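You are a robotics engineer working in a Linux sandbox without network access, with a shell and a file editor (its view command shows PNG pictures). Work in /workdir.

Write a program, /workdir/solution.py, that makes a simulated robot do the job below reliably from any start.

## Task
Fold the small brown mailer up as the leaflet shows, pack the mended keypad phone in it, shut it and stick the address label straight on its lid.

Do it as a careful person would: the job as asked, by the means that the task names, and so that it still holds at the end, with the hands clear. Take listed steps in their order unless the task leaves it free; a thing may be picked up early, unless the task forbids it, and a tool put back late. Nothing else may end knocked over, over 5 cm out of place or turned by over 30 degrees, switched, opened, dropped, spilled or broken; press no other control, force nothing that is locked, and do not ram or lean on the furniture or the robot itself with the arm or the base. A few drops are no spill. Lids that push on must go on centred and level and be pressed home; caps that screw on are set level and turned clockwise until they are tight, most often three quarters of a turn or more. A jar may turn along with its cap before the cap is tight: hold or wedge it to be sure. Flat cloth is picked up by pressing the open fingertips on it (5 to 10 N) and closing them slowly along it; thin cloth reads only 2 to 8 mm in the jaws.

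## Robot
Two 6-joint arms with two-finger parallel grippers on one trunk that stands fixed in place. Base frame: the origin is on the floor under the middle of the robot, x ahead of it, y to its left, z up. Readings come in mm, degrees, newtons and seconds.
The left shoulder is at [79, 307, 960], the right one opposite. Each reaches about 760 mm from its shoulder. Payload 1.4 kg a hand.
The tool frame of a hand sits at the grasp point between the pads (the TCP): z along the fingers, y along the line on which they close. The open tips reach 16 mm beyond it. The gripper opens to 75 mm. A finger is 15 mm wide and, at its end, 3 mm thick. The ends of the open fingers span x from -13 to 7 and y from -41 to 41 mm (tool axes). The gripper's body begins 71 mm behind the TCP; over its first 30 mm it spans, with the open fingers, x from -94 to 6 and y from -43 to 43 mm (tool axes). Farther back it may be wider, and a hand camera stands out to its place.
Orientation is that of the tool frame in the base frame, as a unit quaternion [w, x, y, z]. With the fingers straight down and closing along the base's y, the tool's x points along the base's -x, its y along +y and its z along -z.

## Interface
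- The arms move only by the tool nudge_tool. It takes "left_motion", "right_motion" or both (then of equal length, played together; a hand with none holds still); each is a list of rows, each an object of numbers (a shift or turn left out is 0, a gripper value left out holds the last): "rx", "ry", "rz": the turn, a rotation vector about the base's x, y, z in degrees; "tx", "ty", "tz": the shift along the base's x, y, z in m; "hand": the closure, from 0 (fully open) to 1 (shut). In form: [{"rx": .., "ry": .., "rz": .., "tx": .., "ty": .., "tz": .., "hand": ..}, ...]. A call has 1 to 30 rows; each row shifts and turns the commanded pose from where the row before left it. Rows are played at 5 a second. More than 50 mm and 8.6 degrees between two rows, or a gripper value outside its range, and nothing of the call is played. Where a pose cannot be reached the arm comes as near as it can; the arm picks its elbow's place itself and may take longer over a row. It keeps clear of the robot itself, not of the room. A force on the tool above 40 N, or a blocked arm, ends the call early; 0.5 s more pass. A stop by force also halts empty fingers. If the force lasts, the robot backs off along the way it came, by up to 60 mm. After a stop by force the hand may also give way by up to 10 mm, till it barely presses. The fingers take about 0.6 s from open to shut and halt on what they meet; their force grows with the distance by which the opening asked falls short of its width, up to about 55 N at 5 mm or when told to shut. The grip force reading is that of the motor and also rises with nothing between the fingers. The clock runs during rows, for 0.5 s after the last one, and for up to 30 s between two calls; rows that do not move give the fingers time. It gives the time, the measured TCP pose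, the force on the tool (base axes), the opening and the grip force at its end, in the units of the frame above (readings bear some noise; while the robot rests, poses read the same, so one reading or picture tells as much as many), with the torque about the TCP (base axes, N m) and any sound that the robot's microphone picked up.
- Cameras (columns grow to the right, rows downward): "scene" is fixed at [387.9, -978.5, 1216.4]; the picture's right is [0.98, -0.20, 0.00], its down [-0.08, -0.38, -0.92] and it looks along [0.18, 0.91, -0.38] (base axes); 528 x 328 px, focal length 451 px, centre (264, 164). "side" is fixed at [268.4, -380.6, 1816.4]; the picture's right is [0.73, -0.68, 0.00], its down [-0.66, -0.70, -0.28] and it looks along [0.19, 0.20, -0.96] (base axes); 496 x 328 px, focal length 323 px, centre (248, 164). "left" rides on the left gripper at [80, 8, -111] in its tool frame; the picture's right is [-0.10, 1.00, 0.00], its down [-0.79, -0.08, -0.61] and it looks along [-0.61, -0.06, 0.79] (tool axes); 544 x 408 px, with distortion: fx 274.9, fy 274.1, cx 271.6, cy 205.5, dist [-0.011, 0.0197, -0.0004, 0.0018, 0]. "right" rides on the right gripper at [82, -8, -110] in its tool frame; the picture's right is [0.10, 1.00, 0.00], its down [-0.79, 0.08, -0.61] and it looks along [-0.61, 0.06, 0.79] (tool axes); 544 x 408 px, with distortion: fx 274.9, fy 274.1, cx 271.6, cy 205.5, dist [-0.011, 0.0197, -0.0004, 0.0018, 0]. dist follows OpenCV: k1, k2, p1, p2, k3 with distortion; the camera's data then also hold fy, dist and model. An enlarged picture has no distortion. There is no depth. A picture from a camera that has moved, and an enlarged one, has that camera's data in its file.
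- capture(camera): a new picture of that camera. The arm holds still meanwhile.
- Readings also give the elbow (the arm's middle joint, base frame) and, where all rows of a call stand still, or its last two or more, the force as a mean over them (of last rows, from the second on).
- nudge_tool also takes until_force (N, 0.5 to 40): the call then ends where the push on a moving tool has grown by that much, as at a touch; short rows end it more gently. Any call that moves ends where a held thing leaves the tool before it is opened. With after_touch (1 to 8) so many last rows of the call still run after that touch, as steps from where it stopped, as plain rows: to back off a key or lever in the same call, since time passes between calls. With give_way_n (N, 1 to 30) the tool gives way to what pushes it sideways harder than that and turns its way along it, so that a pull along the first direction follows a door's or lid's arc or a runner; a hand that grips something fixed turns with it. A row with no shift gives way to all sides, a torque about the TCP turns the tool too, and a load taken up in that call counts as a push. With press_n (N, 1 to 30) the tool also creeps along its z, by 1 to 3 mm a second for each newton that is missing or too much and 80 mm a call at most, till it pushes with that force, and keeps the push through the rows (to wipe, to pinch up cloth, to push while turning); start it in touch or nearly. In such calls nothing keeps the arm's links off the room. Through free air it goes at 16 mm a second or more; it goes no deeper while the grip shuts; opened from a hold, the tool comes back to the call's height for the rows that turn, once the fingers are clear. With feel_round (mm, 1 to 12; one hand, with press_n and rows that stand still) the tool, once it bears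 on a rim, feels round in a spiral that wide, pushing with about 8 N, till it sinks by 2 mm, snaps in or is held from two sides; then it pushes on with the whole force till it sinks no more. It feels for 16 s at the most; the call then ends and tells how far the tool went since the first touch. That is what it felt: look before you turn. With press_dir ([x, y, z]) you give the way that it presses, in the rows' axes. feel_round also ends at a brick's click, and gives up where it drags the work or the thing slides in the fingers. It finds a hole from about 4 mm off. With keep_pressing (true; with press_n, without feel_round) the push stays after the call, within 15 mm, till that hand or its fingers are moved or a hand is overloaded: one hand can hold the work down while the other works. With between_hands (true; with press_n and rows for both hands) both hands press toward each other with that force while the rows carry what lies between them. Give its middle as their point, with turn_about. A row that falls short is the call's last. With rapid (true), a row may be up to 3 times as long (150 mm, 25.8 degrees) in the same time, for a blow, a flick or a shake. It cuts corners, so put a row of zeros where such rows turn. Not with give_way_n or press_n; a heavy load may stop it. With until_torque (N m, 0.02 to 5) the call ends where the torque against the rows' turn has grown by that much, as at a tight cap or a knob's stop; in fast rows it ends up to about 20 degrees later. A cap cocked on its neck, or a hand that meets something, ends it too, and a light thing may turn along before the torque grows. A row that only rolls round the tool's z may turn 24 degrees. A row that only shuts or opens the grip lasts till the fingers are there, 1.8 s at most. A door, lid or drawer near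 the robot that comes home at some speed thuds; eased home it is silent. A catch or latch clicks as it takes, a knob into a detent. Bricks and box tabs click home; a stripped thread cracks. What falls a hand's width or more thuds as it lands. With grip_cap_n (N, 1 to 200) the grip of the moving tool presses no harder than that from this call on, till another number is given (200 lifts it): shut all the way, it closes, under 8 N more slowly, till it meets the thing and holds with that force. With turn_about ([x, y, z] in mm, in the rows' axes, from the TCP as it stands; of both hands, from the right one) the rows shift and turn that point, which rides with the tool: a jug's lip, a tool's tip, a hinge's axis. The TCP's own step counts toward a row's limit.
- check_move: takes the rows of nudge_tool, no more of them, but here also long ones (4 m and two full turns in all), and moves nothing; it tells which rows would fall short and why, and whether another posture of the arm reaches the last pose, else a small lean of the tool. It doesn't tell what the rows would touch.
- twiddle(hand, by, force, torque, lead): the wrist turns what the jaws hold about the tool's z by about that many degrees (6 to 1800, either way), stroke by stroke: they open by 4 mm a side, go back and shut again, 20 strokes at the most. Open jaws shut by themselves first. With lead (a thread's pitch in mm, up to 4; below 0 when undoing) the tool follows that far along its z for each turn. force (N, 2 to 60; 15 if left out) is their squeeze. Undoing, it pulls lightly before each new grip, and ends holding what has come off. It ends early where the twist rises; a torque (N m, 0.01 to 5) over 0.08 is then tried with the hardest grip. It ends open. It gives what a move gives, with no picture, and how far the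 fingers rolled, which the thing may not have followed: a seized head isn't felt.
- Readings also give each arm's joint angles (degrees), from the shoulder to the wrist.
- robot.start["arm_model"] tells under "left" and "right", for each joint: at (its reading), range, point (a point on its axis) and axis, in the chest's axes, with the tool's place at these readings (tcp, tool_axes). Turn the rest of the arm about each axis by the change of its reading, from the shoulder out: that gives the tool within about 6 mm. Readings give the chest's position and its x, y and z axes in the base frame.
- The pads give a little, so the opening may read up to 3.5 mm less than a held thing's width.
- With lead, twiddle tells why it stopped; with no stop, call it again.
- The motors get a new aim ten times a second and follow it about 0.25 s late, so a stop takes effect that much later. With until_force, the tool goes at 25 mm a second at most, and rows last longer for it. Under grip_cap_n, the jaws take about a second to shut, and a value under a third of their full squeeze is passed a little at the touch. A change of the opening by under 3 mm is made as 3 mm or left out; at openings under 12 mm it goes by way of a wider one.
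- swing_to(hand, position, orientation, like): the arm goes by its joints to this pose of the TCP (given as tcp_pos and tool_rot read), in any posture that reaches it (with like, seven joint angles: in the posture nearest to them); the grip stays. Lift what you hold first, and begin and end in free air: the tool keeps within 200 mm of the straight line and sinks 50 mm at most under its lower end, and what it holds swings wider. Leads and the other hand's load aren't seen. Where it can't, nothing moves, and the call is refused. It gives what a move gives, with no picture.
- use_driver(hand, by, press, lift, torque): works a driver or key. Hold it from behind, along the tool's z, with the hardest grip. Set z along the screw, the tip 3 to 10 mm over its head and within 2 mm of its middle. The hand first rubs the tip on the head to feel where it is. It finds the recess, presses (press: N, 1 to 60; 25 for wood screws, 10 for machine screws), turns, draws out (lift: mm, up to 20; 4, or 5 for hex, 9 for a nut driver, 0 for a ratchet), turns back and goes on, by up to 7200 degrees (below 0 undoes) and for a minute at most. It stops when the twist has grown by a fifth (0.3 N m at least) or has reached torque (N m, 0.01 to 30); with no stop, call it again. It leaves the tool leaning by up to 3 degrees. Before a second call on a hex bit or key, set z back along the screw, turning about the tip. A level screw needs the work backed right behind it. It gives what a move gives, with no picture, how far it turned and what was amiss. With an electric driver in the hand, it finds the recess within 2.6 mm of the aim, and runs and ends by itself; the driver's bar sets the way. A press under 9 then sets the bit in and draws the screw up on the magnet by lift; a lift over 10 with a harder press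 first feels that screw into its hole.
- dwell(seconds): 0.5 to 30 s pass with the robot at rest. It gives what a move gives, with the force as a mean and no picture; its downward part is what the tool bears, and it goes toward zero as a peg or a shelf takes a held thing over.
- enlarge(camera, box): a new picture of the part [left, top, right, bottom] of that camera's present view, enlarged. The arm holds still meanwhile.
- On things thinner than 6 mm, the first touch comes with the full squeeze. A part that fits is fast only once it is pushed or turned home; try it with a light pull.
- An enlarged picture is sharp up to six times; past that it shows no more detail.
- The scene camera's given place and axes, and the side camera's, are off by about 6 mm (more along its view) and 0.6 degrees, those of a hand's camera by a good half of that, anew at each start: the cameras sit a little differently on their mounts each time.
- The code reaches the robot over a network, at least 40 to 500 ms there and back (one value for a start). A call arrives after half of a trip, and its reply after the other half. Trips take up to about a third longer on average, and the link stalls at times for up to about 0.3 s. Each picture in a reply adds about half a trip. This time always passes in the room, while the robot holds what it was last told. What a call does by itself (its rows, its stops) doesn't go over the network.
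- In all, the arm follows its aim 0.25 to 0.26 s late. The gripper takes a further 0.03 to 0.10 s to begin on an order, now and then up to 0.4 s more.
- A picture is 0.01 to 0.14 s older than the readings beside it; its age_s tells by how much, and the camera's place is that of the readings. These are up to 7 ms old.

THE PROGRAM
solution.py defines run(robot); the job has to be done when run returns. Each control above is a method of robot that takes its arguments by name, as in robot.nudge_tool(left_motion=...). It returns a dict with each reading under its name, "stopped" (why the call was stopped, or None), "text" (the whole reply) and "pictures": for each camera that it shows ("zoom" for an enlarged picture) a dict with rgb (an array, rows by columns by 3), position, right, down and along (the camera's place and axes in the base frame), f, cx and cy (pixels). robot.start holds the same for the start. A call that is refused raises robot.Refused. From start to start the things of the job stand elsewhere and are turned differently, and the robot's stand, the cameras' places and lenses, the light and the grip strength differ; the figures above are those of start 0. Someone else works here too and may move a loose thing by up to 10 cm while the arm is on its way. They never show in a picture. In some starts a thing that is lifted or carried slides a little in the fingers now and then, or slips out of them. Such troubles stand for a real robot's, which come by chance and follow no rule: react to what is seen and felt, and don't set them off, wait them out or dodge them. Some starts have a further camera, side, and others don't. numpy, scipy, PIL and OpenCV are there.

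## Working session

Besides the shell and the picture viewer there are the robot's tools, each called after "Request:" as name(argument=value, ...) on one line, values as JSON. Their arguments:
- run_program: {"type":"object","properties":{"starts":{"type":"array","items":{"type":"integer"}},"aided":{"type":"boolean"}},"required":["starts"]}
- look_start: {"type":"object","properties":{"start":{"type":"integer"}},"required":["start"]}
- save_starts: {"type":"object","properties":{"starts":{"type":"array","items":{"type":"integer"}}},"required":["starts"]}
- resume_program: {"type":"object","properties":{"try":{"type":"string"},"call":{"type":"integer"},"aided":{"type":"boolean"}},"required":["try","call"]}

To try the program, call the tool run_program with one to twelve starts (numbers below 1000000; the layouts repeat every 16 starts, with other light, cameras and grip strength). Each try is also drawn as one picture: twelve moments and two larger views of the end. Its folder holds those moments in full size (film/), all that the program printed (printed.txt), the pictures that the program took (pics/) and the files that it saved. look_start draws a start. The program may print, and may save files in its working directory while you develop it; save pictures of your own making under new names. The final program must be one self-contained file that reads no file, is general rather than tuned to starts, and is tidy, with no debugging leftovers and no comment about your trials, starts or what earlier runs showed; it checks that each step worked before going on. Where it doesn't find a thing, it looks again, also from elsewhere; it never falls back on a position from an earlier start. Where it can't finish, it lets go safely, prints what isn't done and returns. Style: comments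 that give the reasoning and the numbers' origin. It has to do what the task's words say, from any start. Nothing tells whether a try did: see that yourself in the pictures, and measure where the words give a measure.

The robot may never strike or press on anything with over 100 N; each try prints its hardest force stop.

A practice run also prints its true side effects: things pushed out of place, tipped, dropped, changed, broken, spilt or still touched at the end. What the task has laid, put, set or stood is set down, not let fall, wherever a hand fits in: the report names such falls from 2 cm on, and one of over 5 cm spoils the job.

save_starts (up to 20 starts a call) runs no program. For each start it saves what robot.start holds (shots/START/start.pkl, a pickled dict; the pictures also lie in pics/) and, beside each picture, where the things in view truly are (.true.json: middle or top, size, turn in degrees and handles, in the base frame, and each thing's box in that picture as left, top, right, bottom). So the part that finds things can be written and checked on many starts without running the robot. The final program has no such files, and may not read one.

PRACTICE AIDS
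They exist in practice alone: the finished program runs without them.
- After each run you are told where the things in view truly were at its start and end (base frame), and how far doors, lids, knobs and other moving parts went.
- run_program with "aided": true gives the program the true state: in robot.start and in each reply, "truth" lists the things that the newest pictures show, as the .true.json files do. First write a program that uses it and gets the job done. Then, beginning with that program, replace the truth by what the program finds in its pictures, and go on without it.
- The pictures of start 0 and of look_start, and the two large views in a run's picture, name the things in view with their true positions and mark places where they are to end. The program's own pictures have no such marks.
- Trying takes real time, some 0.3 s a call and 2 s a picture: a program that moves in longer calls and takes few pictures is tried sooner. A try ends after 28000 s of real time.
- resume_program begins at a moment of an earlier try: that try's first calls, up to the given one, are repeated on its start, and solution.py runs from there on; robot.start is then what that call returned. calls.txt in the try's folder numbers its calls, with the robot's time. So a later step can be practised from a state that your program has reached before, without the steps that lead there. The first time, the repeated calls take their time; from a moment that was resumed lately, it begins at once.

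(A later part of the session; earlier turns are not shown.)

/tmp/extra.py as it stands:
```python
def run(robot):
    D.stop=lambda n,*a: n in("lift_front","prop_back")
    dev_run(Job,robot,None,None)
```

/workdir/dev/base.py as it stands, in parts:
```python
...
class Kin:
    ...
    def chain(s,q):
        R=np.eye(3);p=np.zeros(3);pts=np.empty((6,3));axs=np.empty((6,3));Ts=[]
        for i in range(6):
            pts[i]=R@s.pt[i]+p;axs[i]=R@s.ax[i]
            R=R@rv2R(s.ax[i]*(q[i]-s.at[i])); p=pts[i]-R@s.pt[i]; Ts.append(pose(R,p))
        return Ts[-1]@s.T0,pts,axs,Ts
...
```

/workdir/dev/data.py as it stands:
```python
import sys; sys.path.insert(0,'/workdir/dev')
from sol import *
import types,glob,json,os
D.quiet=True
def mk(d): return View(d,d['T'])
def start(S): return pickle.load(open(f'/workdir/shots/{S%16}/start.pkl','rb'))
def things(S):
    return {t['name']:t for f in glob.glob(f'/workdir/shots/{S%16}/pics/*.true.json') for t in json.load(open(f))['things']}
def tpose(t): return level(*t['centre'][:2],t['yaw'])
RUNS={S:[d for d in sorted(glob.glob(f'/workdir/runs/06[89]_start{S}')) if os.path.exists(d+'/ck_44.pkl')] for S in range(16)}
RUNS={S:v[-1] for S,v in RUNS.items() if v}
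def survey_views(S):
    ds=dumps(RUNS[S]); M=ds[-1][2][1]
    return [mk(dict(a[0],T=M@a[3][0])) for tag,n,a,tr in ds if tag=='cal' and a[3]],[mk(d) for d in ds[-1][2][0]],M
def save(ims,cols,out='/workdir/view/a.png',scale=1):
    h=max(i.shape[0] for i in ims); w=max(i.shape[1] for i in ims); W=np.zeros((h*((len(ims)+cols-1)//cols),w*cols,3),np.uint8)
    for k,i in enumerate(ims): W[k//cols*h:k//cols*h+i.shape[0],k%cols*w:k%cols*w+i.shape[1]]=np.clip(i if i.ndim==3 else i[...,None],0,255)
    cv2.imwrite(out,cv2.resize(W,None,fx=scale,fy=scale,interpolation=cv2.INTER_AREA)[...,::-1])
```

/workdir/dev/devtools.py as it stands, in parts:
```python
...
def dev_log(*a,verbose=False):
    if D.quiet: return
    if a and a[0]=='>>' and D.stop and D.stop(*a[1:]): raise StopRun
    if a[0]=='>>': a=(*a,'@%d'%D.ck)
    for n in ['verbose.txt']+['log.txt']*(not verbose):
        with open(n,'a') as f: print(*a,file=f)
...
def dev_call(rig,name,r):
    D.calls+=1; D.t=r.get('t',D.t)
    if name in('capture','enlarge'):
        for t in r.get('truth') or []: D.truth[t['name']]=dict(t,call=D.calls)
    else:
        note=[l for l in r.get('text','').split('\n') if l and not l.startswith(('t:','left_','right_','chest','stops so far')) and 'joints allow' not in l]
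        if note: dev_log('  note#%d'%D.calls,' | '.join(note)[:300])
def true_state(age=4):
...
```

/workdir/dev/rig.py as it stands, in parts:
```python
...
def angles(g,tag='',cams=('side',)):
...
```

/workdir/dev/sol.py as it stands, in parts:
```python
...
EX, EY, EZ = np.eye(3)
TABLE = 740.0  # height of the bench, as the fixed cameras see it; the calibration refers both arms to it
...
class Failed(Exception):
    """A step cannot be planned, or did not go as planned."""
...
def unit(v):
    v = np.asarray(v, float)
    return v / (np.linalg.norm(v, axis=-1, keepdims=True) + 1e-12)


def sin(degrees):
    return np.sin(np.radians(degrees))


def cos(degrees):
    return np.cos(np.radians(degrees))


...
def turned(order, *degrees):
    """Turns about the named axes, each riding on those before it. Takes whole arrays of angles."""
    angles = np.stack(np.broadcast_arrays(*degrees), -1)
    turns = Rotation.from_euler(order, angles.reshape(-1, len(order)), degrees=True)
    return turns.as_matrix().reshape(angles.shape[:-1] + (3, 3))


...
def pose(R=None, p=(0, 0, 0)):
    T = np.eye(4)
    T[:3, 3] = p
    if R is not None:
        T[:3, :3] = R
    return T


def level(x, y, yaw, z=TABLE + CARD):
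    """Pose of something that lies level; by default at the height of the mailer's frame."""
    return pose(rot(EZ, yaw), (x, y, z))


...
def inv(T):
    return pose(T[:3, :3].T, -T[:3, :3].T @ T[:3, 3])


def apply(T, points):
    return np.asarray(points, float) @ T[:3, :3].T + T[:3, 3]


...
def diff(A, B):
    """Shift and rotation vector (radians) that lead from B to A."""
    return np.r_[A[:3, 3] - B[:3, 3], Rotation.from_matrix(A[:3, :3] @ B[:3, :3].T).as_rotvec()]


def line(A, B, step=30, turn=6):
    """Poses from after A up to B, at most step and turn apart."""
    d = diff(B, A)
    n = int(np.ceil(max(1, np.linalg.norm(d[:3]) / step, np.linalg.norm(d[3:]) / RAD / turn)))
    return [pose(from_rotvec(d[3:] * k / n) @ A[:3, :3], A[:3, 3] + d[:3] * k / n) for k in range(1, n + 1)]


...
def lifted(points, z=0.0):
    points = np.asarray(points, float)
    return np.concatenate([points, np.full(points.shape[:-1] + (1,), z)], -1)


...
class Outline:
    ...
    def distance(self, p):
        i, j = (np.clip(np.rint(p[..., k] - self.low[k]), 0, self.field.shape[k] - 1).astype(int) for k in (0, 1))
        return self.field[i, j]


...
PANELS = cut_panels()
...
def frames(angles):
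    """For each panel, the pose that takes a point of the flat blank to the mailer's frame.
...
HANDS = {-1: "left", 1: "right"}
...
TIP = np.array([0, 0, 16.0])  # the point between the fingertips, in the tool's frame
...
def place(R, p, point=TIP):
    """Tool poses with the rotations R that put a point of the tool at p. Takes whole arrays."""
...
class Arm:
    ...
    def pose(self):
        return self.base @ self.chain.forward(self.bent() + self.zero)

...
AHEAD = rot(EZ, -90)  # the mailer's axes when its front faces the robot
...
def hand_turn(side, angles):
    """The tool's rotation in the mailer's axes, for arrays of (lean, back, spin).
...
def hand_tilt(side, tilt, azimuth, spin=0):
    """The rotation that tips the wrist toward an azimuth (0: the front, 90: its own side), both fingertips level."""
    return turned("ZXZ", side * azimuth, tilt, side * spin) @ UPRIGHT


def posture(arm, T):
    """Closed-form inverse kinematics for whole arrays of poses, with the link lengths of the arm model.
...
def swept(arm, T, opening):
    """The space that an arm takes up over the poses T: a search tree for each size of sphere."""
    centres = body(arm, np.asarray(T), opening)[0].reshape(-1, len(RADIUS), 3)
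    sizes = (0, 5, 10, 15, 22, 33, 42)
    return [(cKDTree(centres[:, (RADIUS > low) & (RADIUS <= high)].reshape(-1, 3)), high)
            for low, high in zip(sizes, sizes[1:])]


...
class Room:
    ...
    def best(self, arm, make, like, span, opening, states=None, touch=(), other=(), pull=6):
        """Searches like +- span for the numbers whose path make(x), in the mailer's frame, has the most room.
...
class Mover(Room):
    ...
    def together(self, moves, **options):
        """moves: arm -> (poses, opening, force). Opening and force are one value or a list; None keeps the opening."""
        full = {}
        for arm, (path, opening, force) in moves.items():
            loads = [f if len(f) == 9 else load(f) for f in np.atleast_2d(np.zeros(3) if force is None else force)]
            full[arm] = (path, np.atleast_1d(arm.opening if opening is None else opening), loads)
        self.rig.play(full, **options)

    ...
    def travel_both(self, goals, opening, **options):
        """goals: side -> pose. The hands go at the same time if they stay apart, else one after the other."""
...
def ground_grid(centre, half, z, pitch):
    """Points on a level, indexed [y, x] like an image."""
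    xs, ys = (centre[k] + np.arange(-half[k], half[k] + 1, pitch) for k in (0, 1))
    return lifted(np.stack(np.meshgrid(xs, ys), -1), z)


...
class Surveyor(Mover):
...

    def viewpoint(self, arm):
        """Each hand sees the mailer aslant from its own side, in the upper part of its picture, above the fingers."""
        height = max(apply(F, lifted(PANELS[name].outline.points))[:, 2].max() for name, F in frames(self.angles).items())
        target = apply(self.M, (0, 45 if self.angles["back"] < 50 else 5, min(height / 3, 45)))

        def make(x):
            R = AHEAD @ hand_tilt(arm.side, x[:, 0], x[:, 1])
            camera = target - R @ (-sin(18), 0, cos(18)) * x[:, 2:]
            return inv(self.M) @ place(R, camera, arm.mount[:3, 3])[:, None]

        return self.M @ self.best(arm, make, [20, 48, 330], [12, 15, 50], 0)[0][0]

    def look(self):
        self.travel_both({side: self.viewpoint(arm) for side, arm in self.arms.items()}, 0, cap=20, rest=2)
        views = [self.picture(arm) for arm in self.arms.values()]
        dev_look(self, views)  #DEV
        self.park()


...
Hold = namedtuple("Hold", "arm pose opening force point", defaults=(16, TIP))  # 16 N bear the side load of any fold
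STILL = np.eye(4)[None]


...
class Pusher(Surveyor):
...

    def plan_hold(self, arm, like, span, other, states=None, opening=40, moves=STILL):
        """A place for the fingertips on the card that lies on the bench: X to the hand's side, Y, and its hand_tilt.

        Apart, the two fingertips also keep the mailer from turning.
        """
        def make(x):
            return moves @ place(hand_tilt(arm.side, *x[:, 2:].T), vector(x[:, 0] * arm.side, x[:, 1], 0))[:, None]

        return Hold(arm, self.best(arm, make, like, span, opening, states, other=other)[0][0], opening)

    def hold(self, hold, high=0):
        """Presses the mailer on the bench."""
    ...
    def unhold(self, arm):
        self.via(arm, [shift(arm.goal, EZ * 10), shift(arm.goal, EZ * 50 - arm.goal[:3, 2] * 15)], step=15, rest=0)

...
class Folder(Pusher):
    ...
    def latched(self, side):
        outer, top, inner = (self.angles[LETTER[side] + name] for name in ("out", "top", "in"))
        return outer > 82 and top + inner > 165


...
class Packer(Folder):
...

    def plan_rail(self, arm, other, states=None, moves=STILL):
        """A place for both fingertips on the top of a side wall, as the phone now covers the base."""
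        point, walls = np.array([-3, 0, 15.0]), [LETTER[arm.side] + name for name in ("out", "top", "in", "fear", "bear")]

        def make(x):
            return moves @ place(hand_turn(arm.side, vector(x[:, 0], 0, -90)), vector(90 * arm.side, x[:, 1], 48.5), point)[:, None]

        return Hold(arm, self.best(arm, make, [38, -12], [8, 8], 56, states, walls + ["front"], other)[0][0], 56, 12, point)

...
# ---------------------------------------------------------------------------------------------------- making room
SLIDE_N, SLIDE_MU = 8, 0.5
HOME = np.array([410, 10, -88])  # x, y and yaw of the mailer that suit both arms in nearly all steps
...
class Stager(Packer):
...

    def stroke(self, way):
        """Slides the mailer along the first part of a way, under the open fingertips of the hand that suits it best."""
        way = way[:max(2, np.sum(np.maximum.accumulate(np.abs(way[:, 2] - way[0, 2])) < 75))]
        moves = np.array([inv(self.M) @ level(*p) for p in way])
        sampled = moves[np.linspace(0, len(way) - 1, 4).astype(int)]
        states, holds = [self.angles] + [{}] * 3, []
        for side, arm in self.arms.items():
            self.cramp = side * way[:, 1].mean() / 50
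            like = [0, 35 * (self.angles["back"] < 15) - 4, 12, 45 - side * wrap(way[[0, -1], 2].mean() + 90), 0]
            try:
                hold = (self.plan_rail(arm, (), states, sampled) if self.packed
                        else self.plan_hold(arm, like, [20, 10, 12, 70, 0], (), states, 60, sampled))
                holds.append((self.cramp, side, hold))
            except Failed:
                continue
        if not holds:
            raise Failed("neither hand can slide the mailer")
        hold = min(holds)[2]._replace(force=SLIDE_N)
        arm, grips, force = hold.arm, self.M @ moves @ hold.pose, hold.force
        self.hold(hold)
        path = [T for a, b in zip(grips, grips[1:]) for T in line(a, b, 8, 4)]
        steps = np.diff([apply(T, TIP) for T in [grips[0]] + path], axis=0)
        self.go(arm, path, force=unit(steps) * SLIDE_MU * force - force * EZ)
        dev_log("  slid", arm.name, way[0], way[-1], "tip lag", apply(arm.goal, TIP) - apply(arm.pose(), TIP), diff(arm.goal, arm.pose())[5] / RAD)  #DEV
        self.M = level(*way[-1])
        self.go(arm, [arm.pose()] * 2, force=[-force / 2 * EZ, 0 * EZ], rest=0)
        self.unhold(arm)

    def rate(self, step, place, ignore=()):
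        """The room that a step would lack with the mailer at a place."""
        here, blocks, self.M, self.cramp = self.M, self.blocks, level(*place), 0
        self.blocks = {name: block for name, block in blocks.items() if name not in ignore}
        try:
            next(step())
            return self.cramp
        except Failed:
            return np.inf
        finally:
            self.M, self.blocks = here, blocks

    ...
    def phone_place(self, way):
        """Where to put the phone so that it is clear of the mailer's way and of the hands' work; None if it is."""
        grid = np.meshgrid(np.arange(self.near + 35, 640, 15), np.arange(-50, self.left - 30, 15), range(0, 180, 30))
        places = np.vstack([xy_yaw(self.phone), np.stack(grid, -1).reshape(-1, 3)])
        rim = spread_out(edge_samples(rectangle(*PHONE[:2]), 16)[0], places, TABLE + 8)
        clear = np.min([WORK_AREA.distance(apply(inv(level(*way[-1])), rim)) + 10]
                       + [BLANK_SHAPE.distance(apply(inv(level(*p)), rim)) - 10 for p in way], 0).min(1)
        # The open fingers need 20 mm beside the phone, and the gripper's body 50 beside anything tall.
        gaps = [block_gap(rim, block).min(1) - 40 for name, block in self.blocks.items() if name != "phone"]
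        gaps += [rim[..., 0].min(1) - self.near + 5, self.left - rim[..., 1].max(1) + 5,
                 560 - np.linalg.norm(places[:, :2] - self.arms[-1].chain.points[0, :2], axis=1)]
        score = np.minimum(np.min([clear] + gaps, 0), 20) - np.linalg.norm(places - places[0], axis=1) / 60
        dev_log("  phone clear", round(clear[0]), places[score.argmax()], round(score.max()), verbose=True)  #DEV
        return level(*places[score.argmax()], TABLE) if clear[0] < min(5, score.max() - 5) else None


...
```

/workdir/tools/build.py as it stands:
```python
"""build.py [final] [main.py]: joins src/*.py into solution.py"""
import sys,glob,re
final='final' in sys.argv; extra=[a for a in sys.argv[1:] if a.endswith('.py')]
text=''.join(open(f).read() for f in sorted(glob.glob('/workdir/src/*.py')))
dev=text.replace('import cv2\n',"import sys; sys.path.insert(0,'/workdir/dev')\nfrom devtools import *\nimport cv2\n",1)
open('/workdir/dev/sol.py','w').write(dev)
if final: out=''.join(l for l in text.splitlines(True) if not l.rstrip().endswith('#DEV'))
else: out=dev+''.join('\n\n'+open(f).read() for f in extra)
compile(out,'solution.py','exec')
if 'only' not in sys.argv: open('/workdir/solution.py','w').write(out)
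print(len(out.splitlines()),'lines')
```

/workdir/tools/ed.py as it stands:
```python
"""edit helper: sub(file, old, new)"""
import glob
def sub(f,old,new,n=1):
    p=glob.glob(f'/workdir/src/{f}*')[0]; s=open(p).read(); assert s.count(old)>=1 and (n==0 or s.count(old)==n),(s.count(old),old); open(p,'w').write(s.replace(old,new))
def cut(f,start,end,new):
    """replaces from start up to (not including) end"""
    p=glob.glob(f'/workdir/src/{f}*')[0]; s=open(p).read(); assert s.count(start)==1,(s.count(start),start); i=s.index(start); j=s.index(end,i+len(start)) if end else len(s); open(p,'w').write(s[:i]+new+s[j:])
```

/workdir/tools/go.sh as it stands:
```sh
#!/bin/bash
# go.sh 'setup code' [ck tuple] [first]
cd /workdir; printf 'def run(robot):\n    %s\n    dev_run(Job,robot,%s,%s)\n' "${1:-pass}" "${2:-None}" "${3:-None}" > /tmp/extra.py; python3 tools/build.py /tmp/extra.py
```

```bash
cd /workdir; cat > /tmp/e.py <<'EOF'
import sys; sys.path.insert(0,'/workdir/tools')
from ed import *
cut('70','    def viewpoint(self, arm):','    def look(self):','''    def viewpoint(self, arm, other):
        """Each hand sees the mailer aslant from its own side, in the upper part of its picture, above the fingers."""
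        height = max(apply(F, lifted(PANELS[name].outline.points))[:, 2].max() for name, F in frames(self.angles).items())
        target = apply(self.M, (0, 45 if self.angles["back"] < 50 else 5, min(height / 3, 45)))

        def make(x):
            R = AHEAD @ hand_tilt(arm.side, x[:, 0], x[:, 1])
            camera = target - R @ (-sin(15), 0, cos(15)) * x[:, 2:]
            return inv(self.M) @ place(R, camera, arm.mount[:3, 3])[:, None]

        return self.M @ self.best(arm, make, [27, 55, 335], [15, 25, 60], 0, other=other)[0][0]

''')
sub('70','''        self.travel_both({side: self.viewpoint(arm) for side, arm in self.arms.items()}, 0, cap=20, rest=2)
''','''        left = self.viewpoint(self.arms[-1], ())
        self.travel_both({-1: left, 1: self.viewpoint(self.arms[1], swept(self.arms[-1], [left], 0))}, 0, cap=20, rest=2)
''')
cut('88','    def stroke(self, way):','    def rate(self','''    def footholds(self):
        """The points of the mailer that bear a fingertip's press: card that lies flat, and the tops of latched walls."""
        grid = ground_grid((0, 70), (180, 160), 0, 20).reshape(-1, 3)
        flat = [grid[PANELS[name].outline.distance(grid) < -12] for name, F in frames(self.angles).items()
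                if F[2, 2] > cos(5) and not self.packed]
        return np.vstack(flat + [(90 * side, -10, 48) for side in HANDS if self.latched(side)])

    def stroke(self, way):
        """Slides the mailer along the first part of a way. It only turns along under fingertips that are far apart."""
        way = way[:max(2, np.sum(np.maximum.accumulate(np.abs(way[:, 2] - way[0, 2])) < 80))]
        places = [T for a, b in zip(way, way[1:]) for T in line(level(*a), level(*b), 10, 4)]
        tips = np.stack([apply(T, self.footholds()) for T in [self.M] + places], 1)
        middle = np.array([apply(T, (0, 35, 0)) for T in [self.M] + places])
        sampled, paths, ways = np.linspace(0, len(places), 4).astype(int), {}, {}
        for side, arm in self.arms.items():
            grips = place(AHEAD @ hand_tilt(side, 28, 60), tips)
            spare = self.spare(arm, grips[:, sampled], 0, [self.angles] + [{}] * 3)
            outward = (side * (middle - tips)[..., 1]).min(1)
            k = np.argmax(np.minimum(outward, 130) + 8 * np.minimum(spare, 3))
            dev_log("  foothold", self.footholds()[k], round(spare[k]), round(outward[k]))  #DEV
            if spare[k] < -12:
                raise Failed(f"no room for the {arm.name} hand to slide the mailer")
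            paths[arm], ways[arm] = grips[k], unit(np.diff(tips[k], axis=0))
        for arm, path in paths.items():
            self.hold(Hold(arm, inv(self.M) @ path[0], 0, SLIDE_N))
        self.together({arm: (list(path[1:]), 0, SLIDE_N * (SLIDE_MU * ways[arm] - EZ)) for arm, path in paths.items()})
        dev_log("  slid", way[0], way[-1], "tip lag", *[apply(arm.goal, TIP) - apply(arm.pose(), TIP) for arm in paths])  #DEV
        self.M = places[-1]
        self.together({arm: ([arm.pose()] * 2, 0, [-SLIDE_N / 2 * EZ, 0 * EZ]) for arm in paths}, rest=0)
        for arm in paths:
            self.unhold(arm)

''')
sub('88','SLIDE_N, SLIDE_MU = 8, 0.5','SLIDE_N, SLIDE_MU = 6, 0.4')
sub('88','range(0, 180, 30))\n','range(0, 360, 30))\n')
sub('88','''        gaps += [rim[..., 0].min(1) - self.near + 5, self.left - rim[..., 1].max(1) + 5,
                 560 - np.linalg.norm(places[:, :2] - self.arms[-1].chain.points[0, :2], axis=1)]
''','''        grips = place(turned("ZX", places[:, 2], 0) @ hand_turn(-1, (5, 0, 90)), lifted(places[:, :2], TABLE))
        gaps += [rim[..., 0].min(1) - self.near + 5, self.left - rim[..., 1].max(1) + 5, 3 * (posture(self.arms[-1], grips)[0] - 6)]
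''')
sub('75','''    def plan_hold(self, arm, like, span, other, states=None, opening=40, moves=STILL):''','''    def plan_hold(self, arm, like, span, other, states=None, opening=40):''')
sub('75','return moves @ place(hand_tilt','return place(hand_tilt')
sub('75','STILL = np.eye(4)[None]\n','')
sub('85','def plan_rail(self, arm, other, states=None, moves=STILL):','def plan_rail(self, arm, other, states=None):')
sub('85','return moves @ place(hand_turn','return place(hand_turn')
EOF
python3 /tmp/e.py; sed -i "s/if note: dev_log('  note/if note and not D.dry: dev_log('  note/" dev/devtools.py; python3 tools/build.py only; cd /tmp/dry; for S in 11 5; do ( time python3 /workdir/dev/fake.py $S ) 2>&1 | tail -8 | grep -v '^$\|user\|sys'; grep -v '^\[' log.txt | cut -c1-150 | tr '\n' ';' | sed 's/ @0//g'; echo; done
```

```text
2016 lines
real	0m33.825s
>> pinch Lin;  station [ 429.   67. -172.] inf -> (0.5, array([410,  10, -88])) 1;  way 24;  foothold [-120.  -70.    0.] 23 121;  foothold [ 60. 130.   0.] 17 64;  slid [ 429.   67. -172.] [408.1  14.3 -92.2] tip lag [-1.6 -0.7 -0.3] [-1.   0.7 -1.7];>> pinch Lin;>> pinch Lin;>> pinch Rin;>> pinch Rin;>> pinch front;>> pinch front;>> lift_front;>> prop_back;>> raise_back;>> raise_front;>> fold_ear 1 back;>> fold_ear 1 front;>> fold_ear -1 back;>> fold_ear -1 front;>> lift_side -1;>> roll_side -1;>> lift_side 1;>> roll_side 1;>> pack;>> fold_wing 1;>> fold_wing -1;>> fold_tuck;>> shut_lid;
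real	0m36.202s
>> pinch Lin;  station [496. -34. -54.] 6.0 -> (0.5, array([410,  10, -88])) 1;  move phone [321. 250.  60.];>> pinch Lin;  station [496. -34. -54.] 6.0 -> (0.5, array([410,  10, -88])) 1;  way 20;  foothold [-180.   10.    0.] 23 131;  foothold [120. -30.   0.] 7 122;  slid [496. -34. -54.] [410.  10. -88.] tip lag [-0.1  2.6 -1.3] [-2.2  0.2 -0.7];>> pinch Lin;>> pinch Lin;>> pinch Rin;>> pinch Rin;>> pinch front;>> pinch front;>> lift_front;>> prop_back;>> raise_back;>> raise_front;>> fold_ear 1 back;>> fold_ear 1 front;>> fold_ear -1 back;>> fold_ear -1 front;>> lift_side -1;>> roll_side -1;>> lift_side 1;>> roll_side 1;>> pack;>> fold_wing 1;>> fold_wing -1;>> fold_tuck;>> shut_lid;
```

```bash
cd /workdir; tools/go.sh 'D.peek=True'; cat > tools/log.sh <<'EOF'
#!/bin/bash
# log.sh run start [from line]: the short log, without the peeks
cd /workdir; grep -v '^   ~' runs/$1_start$2/log.txt | tail -n +${3:-1} | sed 's/ wall[0-9]* cpu[0-9]*//; s/  */ /g' | cut -c1-${4:-190}
EOF
chmod +x tools/log.sh
```

```text
2021 lines
```

Request:
run_program(starts=[11,5,9], aided=true)

```text
start 11: the program ran to its end; ended at 2011 s after 1033 calls; force stops 3, the hardest at 70 N; side effects: none; picture: runs/071_start11/film.png
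truly, at the start (base frame, mm): small brown mailer middle [429.0, 67.0, 741.0], turned -172.0 degrees; mended keypad phone middle [463.0, 317.0, 748.0], turned 137.0 degrees; small brown mailer inside top [430.0, 63.0, 743.0], turned -172.0 degrees; address label middle [558.0, -243.0, 815.0], turned -70.0 degrees; small brown mailer tuck flap middle [460.0, -159.0, 741.0], turned to 0.0 degrees (shut 90.0, open 0.0); small brown mailer right lid wing middle [352.0, -101.0, 741.0], turned to 0.0 degrees (shut 90.0, open 0.0); label feeder middle [594.0, -230.0, 777.0], turned -70.0 degrees
truly, at the end (base frame, mm): small brown mailer middle [391.0, 60.0, 741.0], turned -144.0 degrees; mended keypad phone middle [388.0, 63.0, 751.0], turned 36.0 degrees; small brown mailer inside top [393.0, 57.0, 743.0], turned -144.0 degrees; address label middle [558.0, -243.0, 815.0], turned -70.0 degrees; small brown mailer right lid wing middle [383.0, -92.0, 821.0], turned to -33.2 degrees (shut 90.0, open 0.0); small brown mailer tuck flap middle [480.0, -62.0, 885.0], turned to -1.1 degrees (shut 90.0, open 0.0); small brown mailer left front ear middle [438.0, 143.0, 770.0], turned to 97.6 degrees (shut 90.0, open 0.0); small brown mailer front wall middle [355.0, 110.0, 764.0], turned to 73.1 degrees (shut 90.0, open 0.0); small brown mailer right inner wall middle [272.0, -26.0, 794.0], turned to 31.6 degrees (shut 90.0, open 0.0); small brown mailer right back ear middle [344.0, -32.0, 773.0], turned to 85.4 degrees (shut 90.0, open 0.0); small brown mailer left inner wall middle [471.0, 119.0, 803.0], turned to 72.1 degrees (shut 90.0, open 0.0); small brown mailer lid middle [456.0, -29.0, 825.0], turned to -0.4 degrees (shut 90.0, open 0.0); small brown mailer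 left wall top middle [486.0, 130.0, 787.0], turned to 14.3 degrees (shut 90.0, open 0.0); small brown mailer right wall top middle [281.0, -20.0, 771.0], turned to 1.3 degrees (shut 90.0, open 0.0); label feeder middle [594.0, -230.0, 777.0], turned -70.0 degrees; small brown mailer left outer wall middle [476.0, 122.0, 763.0], turned to 60.2 degrees (shut 90.0, open 0.0)
truly, parts that move: small brown mailer tuck flap turns from 90 (shut) to 0 (open) degrees: 0 at the start, -1.2 to 0 on the way, -1.1 at the end; small brown mailer right lid wing turns from 90 (shut) to 0 (open) degrees: 0 at the start, -37.5 to 0.1 on the way, -33.2 at the end; small brown mailer right front ear turns from 90 (shut) to 0 (open) degrees: -0 at the start, -0.3 to 160.5 on the way, 85.5 at the end; small brown mailer front wall turns from 90 (shut) to 0 (open) degrees: 0 at the start, -0.1 to 134.3 on the way, 73.1 at the end; small brown mailer right outer wall turns from 90 (shut) to 0 (open) degrees: -0 at the start, -87.9 to 78.5 on the way, 34.5 at the end; small brown mailer right wall top turns from 90 (shut) to 0 (open) degrees: -0 at the start, -2.1 to 13 on the way, 1.3 at the end; small brown mailer right inner wall turns from 90 (shut) to 0 (open) degrees: -0 at the start, -0 to 59.7 on the way, 31.6 at the end; small brown mailer right back ear turns from 90 (shut) to 0 (open) degrees: 0 at the start, -1.3 to 156.3 on the way, 85.4 at the end

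start 5: the program ran to its end; ended at 465 s after 257 calls; force stops 0; side effects: none; picture: runs/071_start5/film.png
truly, at the start (base frame, mm): small brown mailer middle [496.0, -34.0, 741.0], turned -54.0 degrees; mended keypad phone middle [360.0, 221.0, 748.0], turned 146.0 degrees; small brown mailer inside top [500.0, -32.0, 743.0], turned -54.0 degrees; address label middle [480.0, -381.0, 815.0], turned -72.0 degrees; small brown mailer left front ear middle [368.0, 12.0, 741.0], turned to -0.0 degrees (shut 90.0, open 0.0); small brown mailer left inner wall middle [395.0, 104.0, 741.0], turned to 0.0 degrees (shut 90.0, open 0.0); small brown mailer left wall top middle [411.0, 83.0, 741.0], turned to 0.0 degrees (shut 90.0, open 0.0); small brown mailer left outer wall middle [427.0, 61.0, 741.0], turned to 0.0 degrees (shut 90.0, open 0.0); small brown mailer front wall middle [434.0, -80.0, 741.0], turned to 0.0 degrees (shut 90.0, open 0.0); small brown mailer left back ear middle [491.0, 103.0, 741.0], turned to 0.0 degrees (shut 90.0, open 0.0); label feeder middle [516.0, -370.0, 777.0], turned -72.0 degrees; small brown mailer back wall middle [559.0, 12.0, 741.0], turned to -0.0 degrees (shut 90.0, open 0.0); small brown mailer left lid wing middle [564.0, 138.0, 741.0], turned to 0.0 degrees (shut 90.0, open 0.0); small brown mailer right front ear middle [501.0, -171.0, 741.0], turned to -0.0 degrees (shut 90.0, open 0.0); small brown mailer lid middle [621.0, 57.0, 741.0], turned to -0.0 degrees (shut 90.0, open 0.0); small brown mailer right outer wall middle [566.0, -129.0, 741.0], turned to 0.0 degrees (shut 90.0, open 0.0)
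truly, at the end (base frame, mm): small brown mailer middle [-160.0, -352.0, 80.0], turned -6.0 degrees; mended keypad phone middle [329.0, 254.0, 748.0], turned -151.0 degrees; address label middle [480.0, -381.0, 815.0], turned -72.0 degrees; label feeder middle [516.0, -370.0, 777.0], turned -72.0 degrees
truly, parts that move: small brown mailer left front ear turns from 90 (shut) to 0 (open) degrees: -0 at the start, -0 to 0.1 on the way, 0.1 at the end; small brown mailer left inner wall turns from 90 (shut) to 0 (open) degrees: 0 at the start, -0.2 to 44.6 on the way, 22.4 at the end; small brown mailer left wall top turns from 90 (shut) to 0 (open) degrees: 0 at the start, -0.1 to 12.6 on the way, 1.4 at the end; small brown mailer left outer wall turns from 90 (shut) to 0 (open) degrees: 0 at the start, -0.1 to 1 on the way, 1 at the end; small brown mailer front wall turns from 90 (shut) to 0 (open) degrees: 0 at the start, 0 to 86.1 on the way, 40.4 at the end; small brown mailer left back ear turns from 90 (shut) to 0 (open) degrees: 0 at the start, -1.1 to 8.3 on the way, -0.1 at the end; small brown mailer back wall turns from 90 (shut) to 0 (open) degrees: -0 at the start, -0.1 to 134.7 on the way, 70 at the end; small brown mailer left lid wing turns from 90 (shut) to 0 (open) degrees: 0 at the start, -2 to 4.2 on the way, -1.3 at the end

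start 9: the program ran to its end; ended at 2083 s after 998 calls; force stops 2, the hardest at 44 N; side effects: none; picture: runs/071_start9/film.png
truly, at the start (base frame, mm): small brown mailer middle [444.0, 127.0, 741.0], turned -108.0 degrees; mended keypad phone middle [413.0, 360.0, 748.0], turned -151.0 degrees; small brown mailer inside top [447.0, 126.0, 743.0], turned -108.0 degrees; address label middle [382.0, -178.0, 815.0], turned -95.0 degrees; small brown mailer left front ear middle [406.0, 259.0, 741.0], turned to -0.0 degrees (shut 90.0, open 0.0); small brown mailer front wall middle [370.0, 152.0, 741.0], turned to 0.0 degrees (shut 90.0, open 0.0); small brown mailer right front ear middle [335.0, 44.0, 741.0], turned to -0.0 degrees (shut 90.0, open 0.0); small brown mailer right inner wall middle [390.0, -36.0, 741.0], turned to 0.0 degrees (shut 90.0, open 0.0); small brown mailer right wall top middle [398.0, -10.0, 741.0], turned to 0.0 degrees (shut 90.0, open 0.0); small brown mailer right outer wall middle [407.0, 16.0, 741.0], turned to 0.0 degrees (shut 90.0, open 0.0); small brown mailer left outer wall middle [480.0, 239.0, 741.0], turned to 0.0 degrees (shut 90.0, open 0.0); small brown mailer left wall top middle [489.0, 265.0, 741.0], turned to 0.0 degrees (shut 90.0, open 0.0); label feeder middle [420.0, -181.0, 777.0], turned -95.0 degrees; small brown mailer left inner wall middle [497.0, 290.0, 741.0], turned to 0.0 degrees (shut 90.0, open 0.0); small brown mailer right back ear middle [481.0, -4.0, 741.0], turned to 0.0 degrees (shut 90.0, open 0.0); small brown mailer left back ear middle [552.0, 211.0, 741.0], turned to 0.0 degrees (shut 90.0, open 0.0)
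truly, at the end (base frame, mm): small brown mailer middle [437.0, 74.0, 741.0], turned -88.0 degrees; mended keypad phone middle [432.0, 78.0, 751.0], turned 92.0 degrees; small brown mailer inside top [441.0, 74.0, 743.0], turned -88.0 degrees; address label middle [382.0, -178.0, 815.0], turned -95.0 degrees; label feeder middle [420.0, -182.0, 777.0], turned -95.0 degrees; small brown mailer left wall top middle [432.0, 192.0, 786.0], turned to 35.4 degrees (shut 90.0, open 0.0); small brown mailer left inner wall middle [433.0, 169.0, 793.0], turned to 76.8 degrees (shut 90.0, open 0.0); small brown mailer left front ear middle [400.0, 163.0, 767.0], turned to 90.0 degrees (shut 90.0, open 0.0); small brown mailer left outer wall middle [432.0, 180.0, 762.0], turned to 58.4 degrees (shut 90.0, open 0.0); small brown mailer left lid wing middle [502.0, 162.0, 844.0], turned to 79.1 degrees (shut 90.0, open 0.0); small brown mailer right inner wall middle [444.0, -95.0, 752.0], turned to 24.1 degrees (shut 90.0, open 0.0); small brown mailer left back ear middle [471.0, 165.0, 770.0], turned to 89.9 degrees (shut 90.0, open 0.0); small brown mailer right wall top middle [443.0, -71.0, 742.0], turned to 1.3 degrees (shut 90.0, open 0.0); small brown mailer right front ear middle [407.0, -17.0, 767.0], turned to 91.3 degrees (shut 90.0, open 0.0); small brown mailer right outer wall middle [442.0, -43.0, 742.0], turned to 0.1 degrees (shut 90.0, open 0.0); small brown mailer front wall middle [380.0, 72.0, 765.0], turned to 83.1 degrees (shut 90.0, open 0.0)
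truly, parts that move: small brown mailer left front ear turns from 90 (shut) to 0 (open) degrees: -0 at the start, -24.9 to 160.4 on the way, 90 at the end; small brown mailer front wall turns from 90 (shut) to 0 (open) degrees: 0 at the start, 0 to 145.1 on the way, 83.1 at the end; small brown mailer right front ear turns from 90 (shut) to 0 (open) degrees: -0 at the start, -24.9 to 164.8 on the way, 91.3 at the end; small brown mailer right inner wall turns from 90 (shut) to 0 (open) degrees: 0 at the start, 0 to 47.7 on the way, 24.1 at the end; small brown mailer right wall top turns from 90 (shut) to 0 (open) degrees: 0 at the start, 0 to 9 on the way, 1.3 at the end; small brown mailer right outer wall turns from 90 (shut) to 0 (open) degrees: 0 at the start, -3.8 to 2.7 on the way, 0.1 at the end; small brown mailer left outer wall turns from 90 (shut) to 0 (open) degrees: 0 at the start, -0.1 to 103.8 on the way, 58.4 at the end; small brown mailer left wall top turns from 90 (shut) to 0 (open) degrees: 0 at the start, 0 to 63.3 on the way, 35.4 at the end
```

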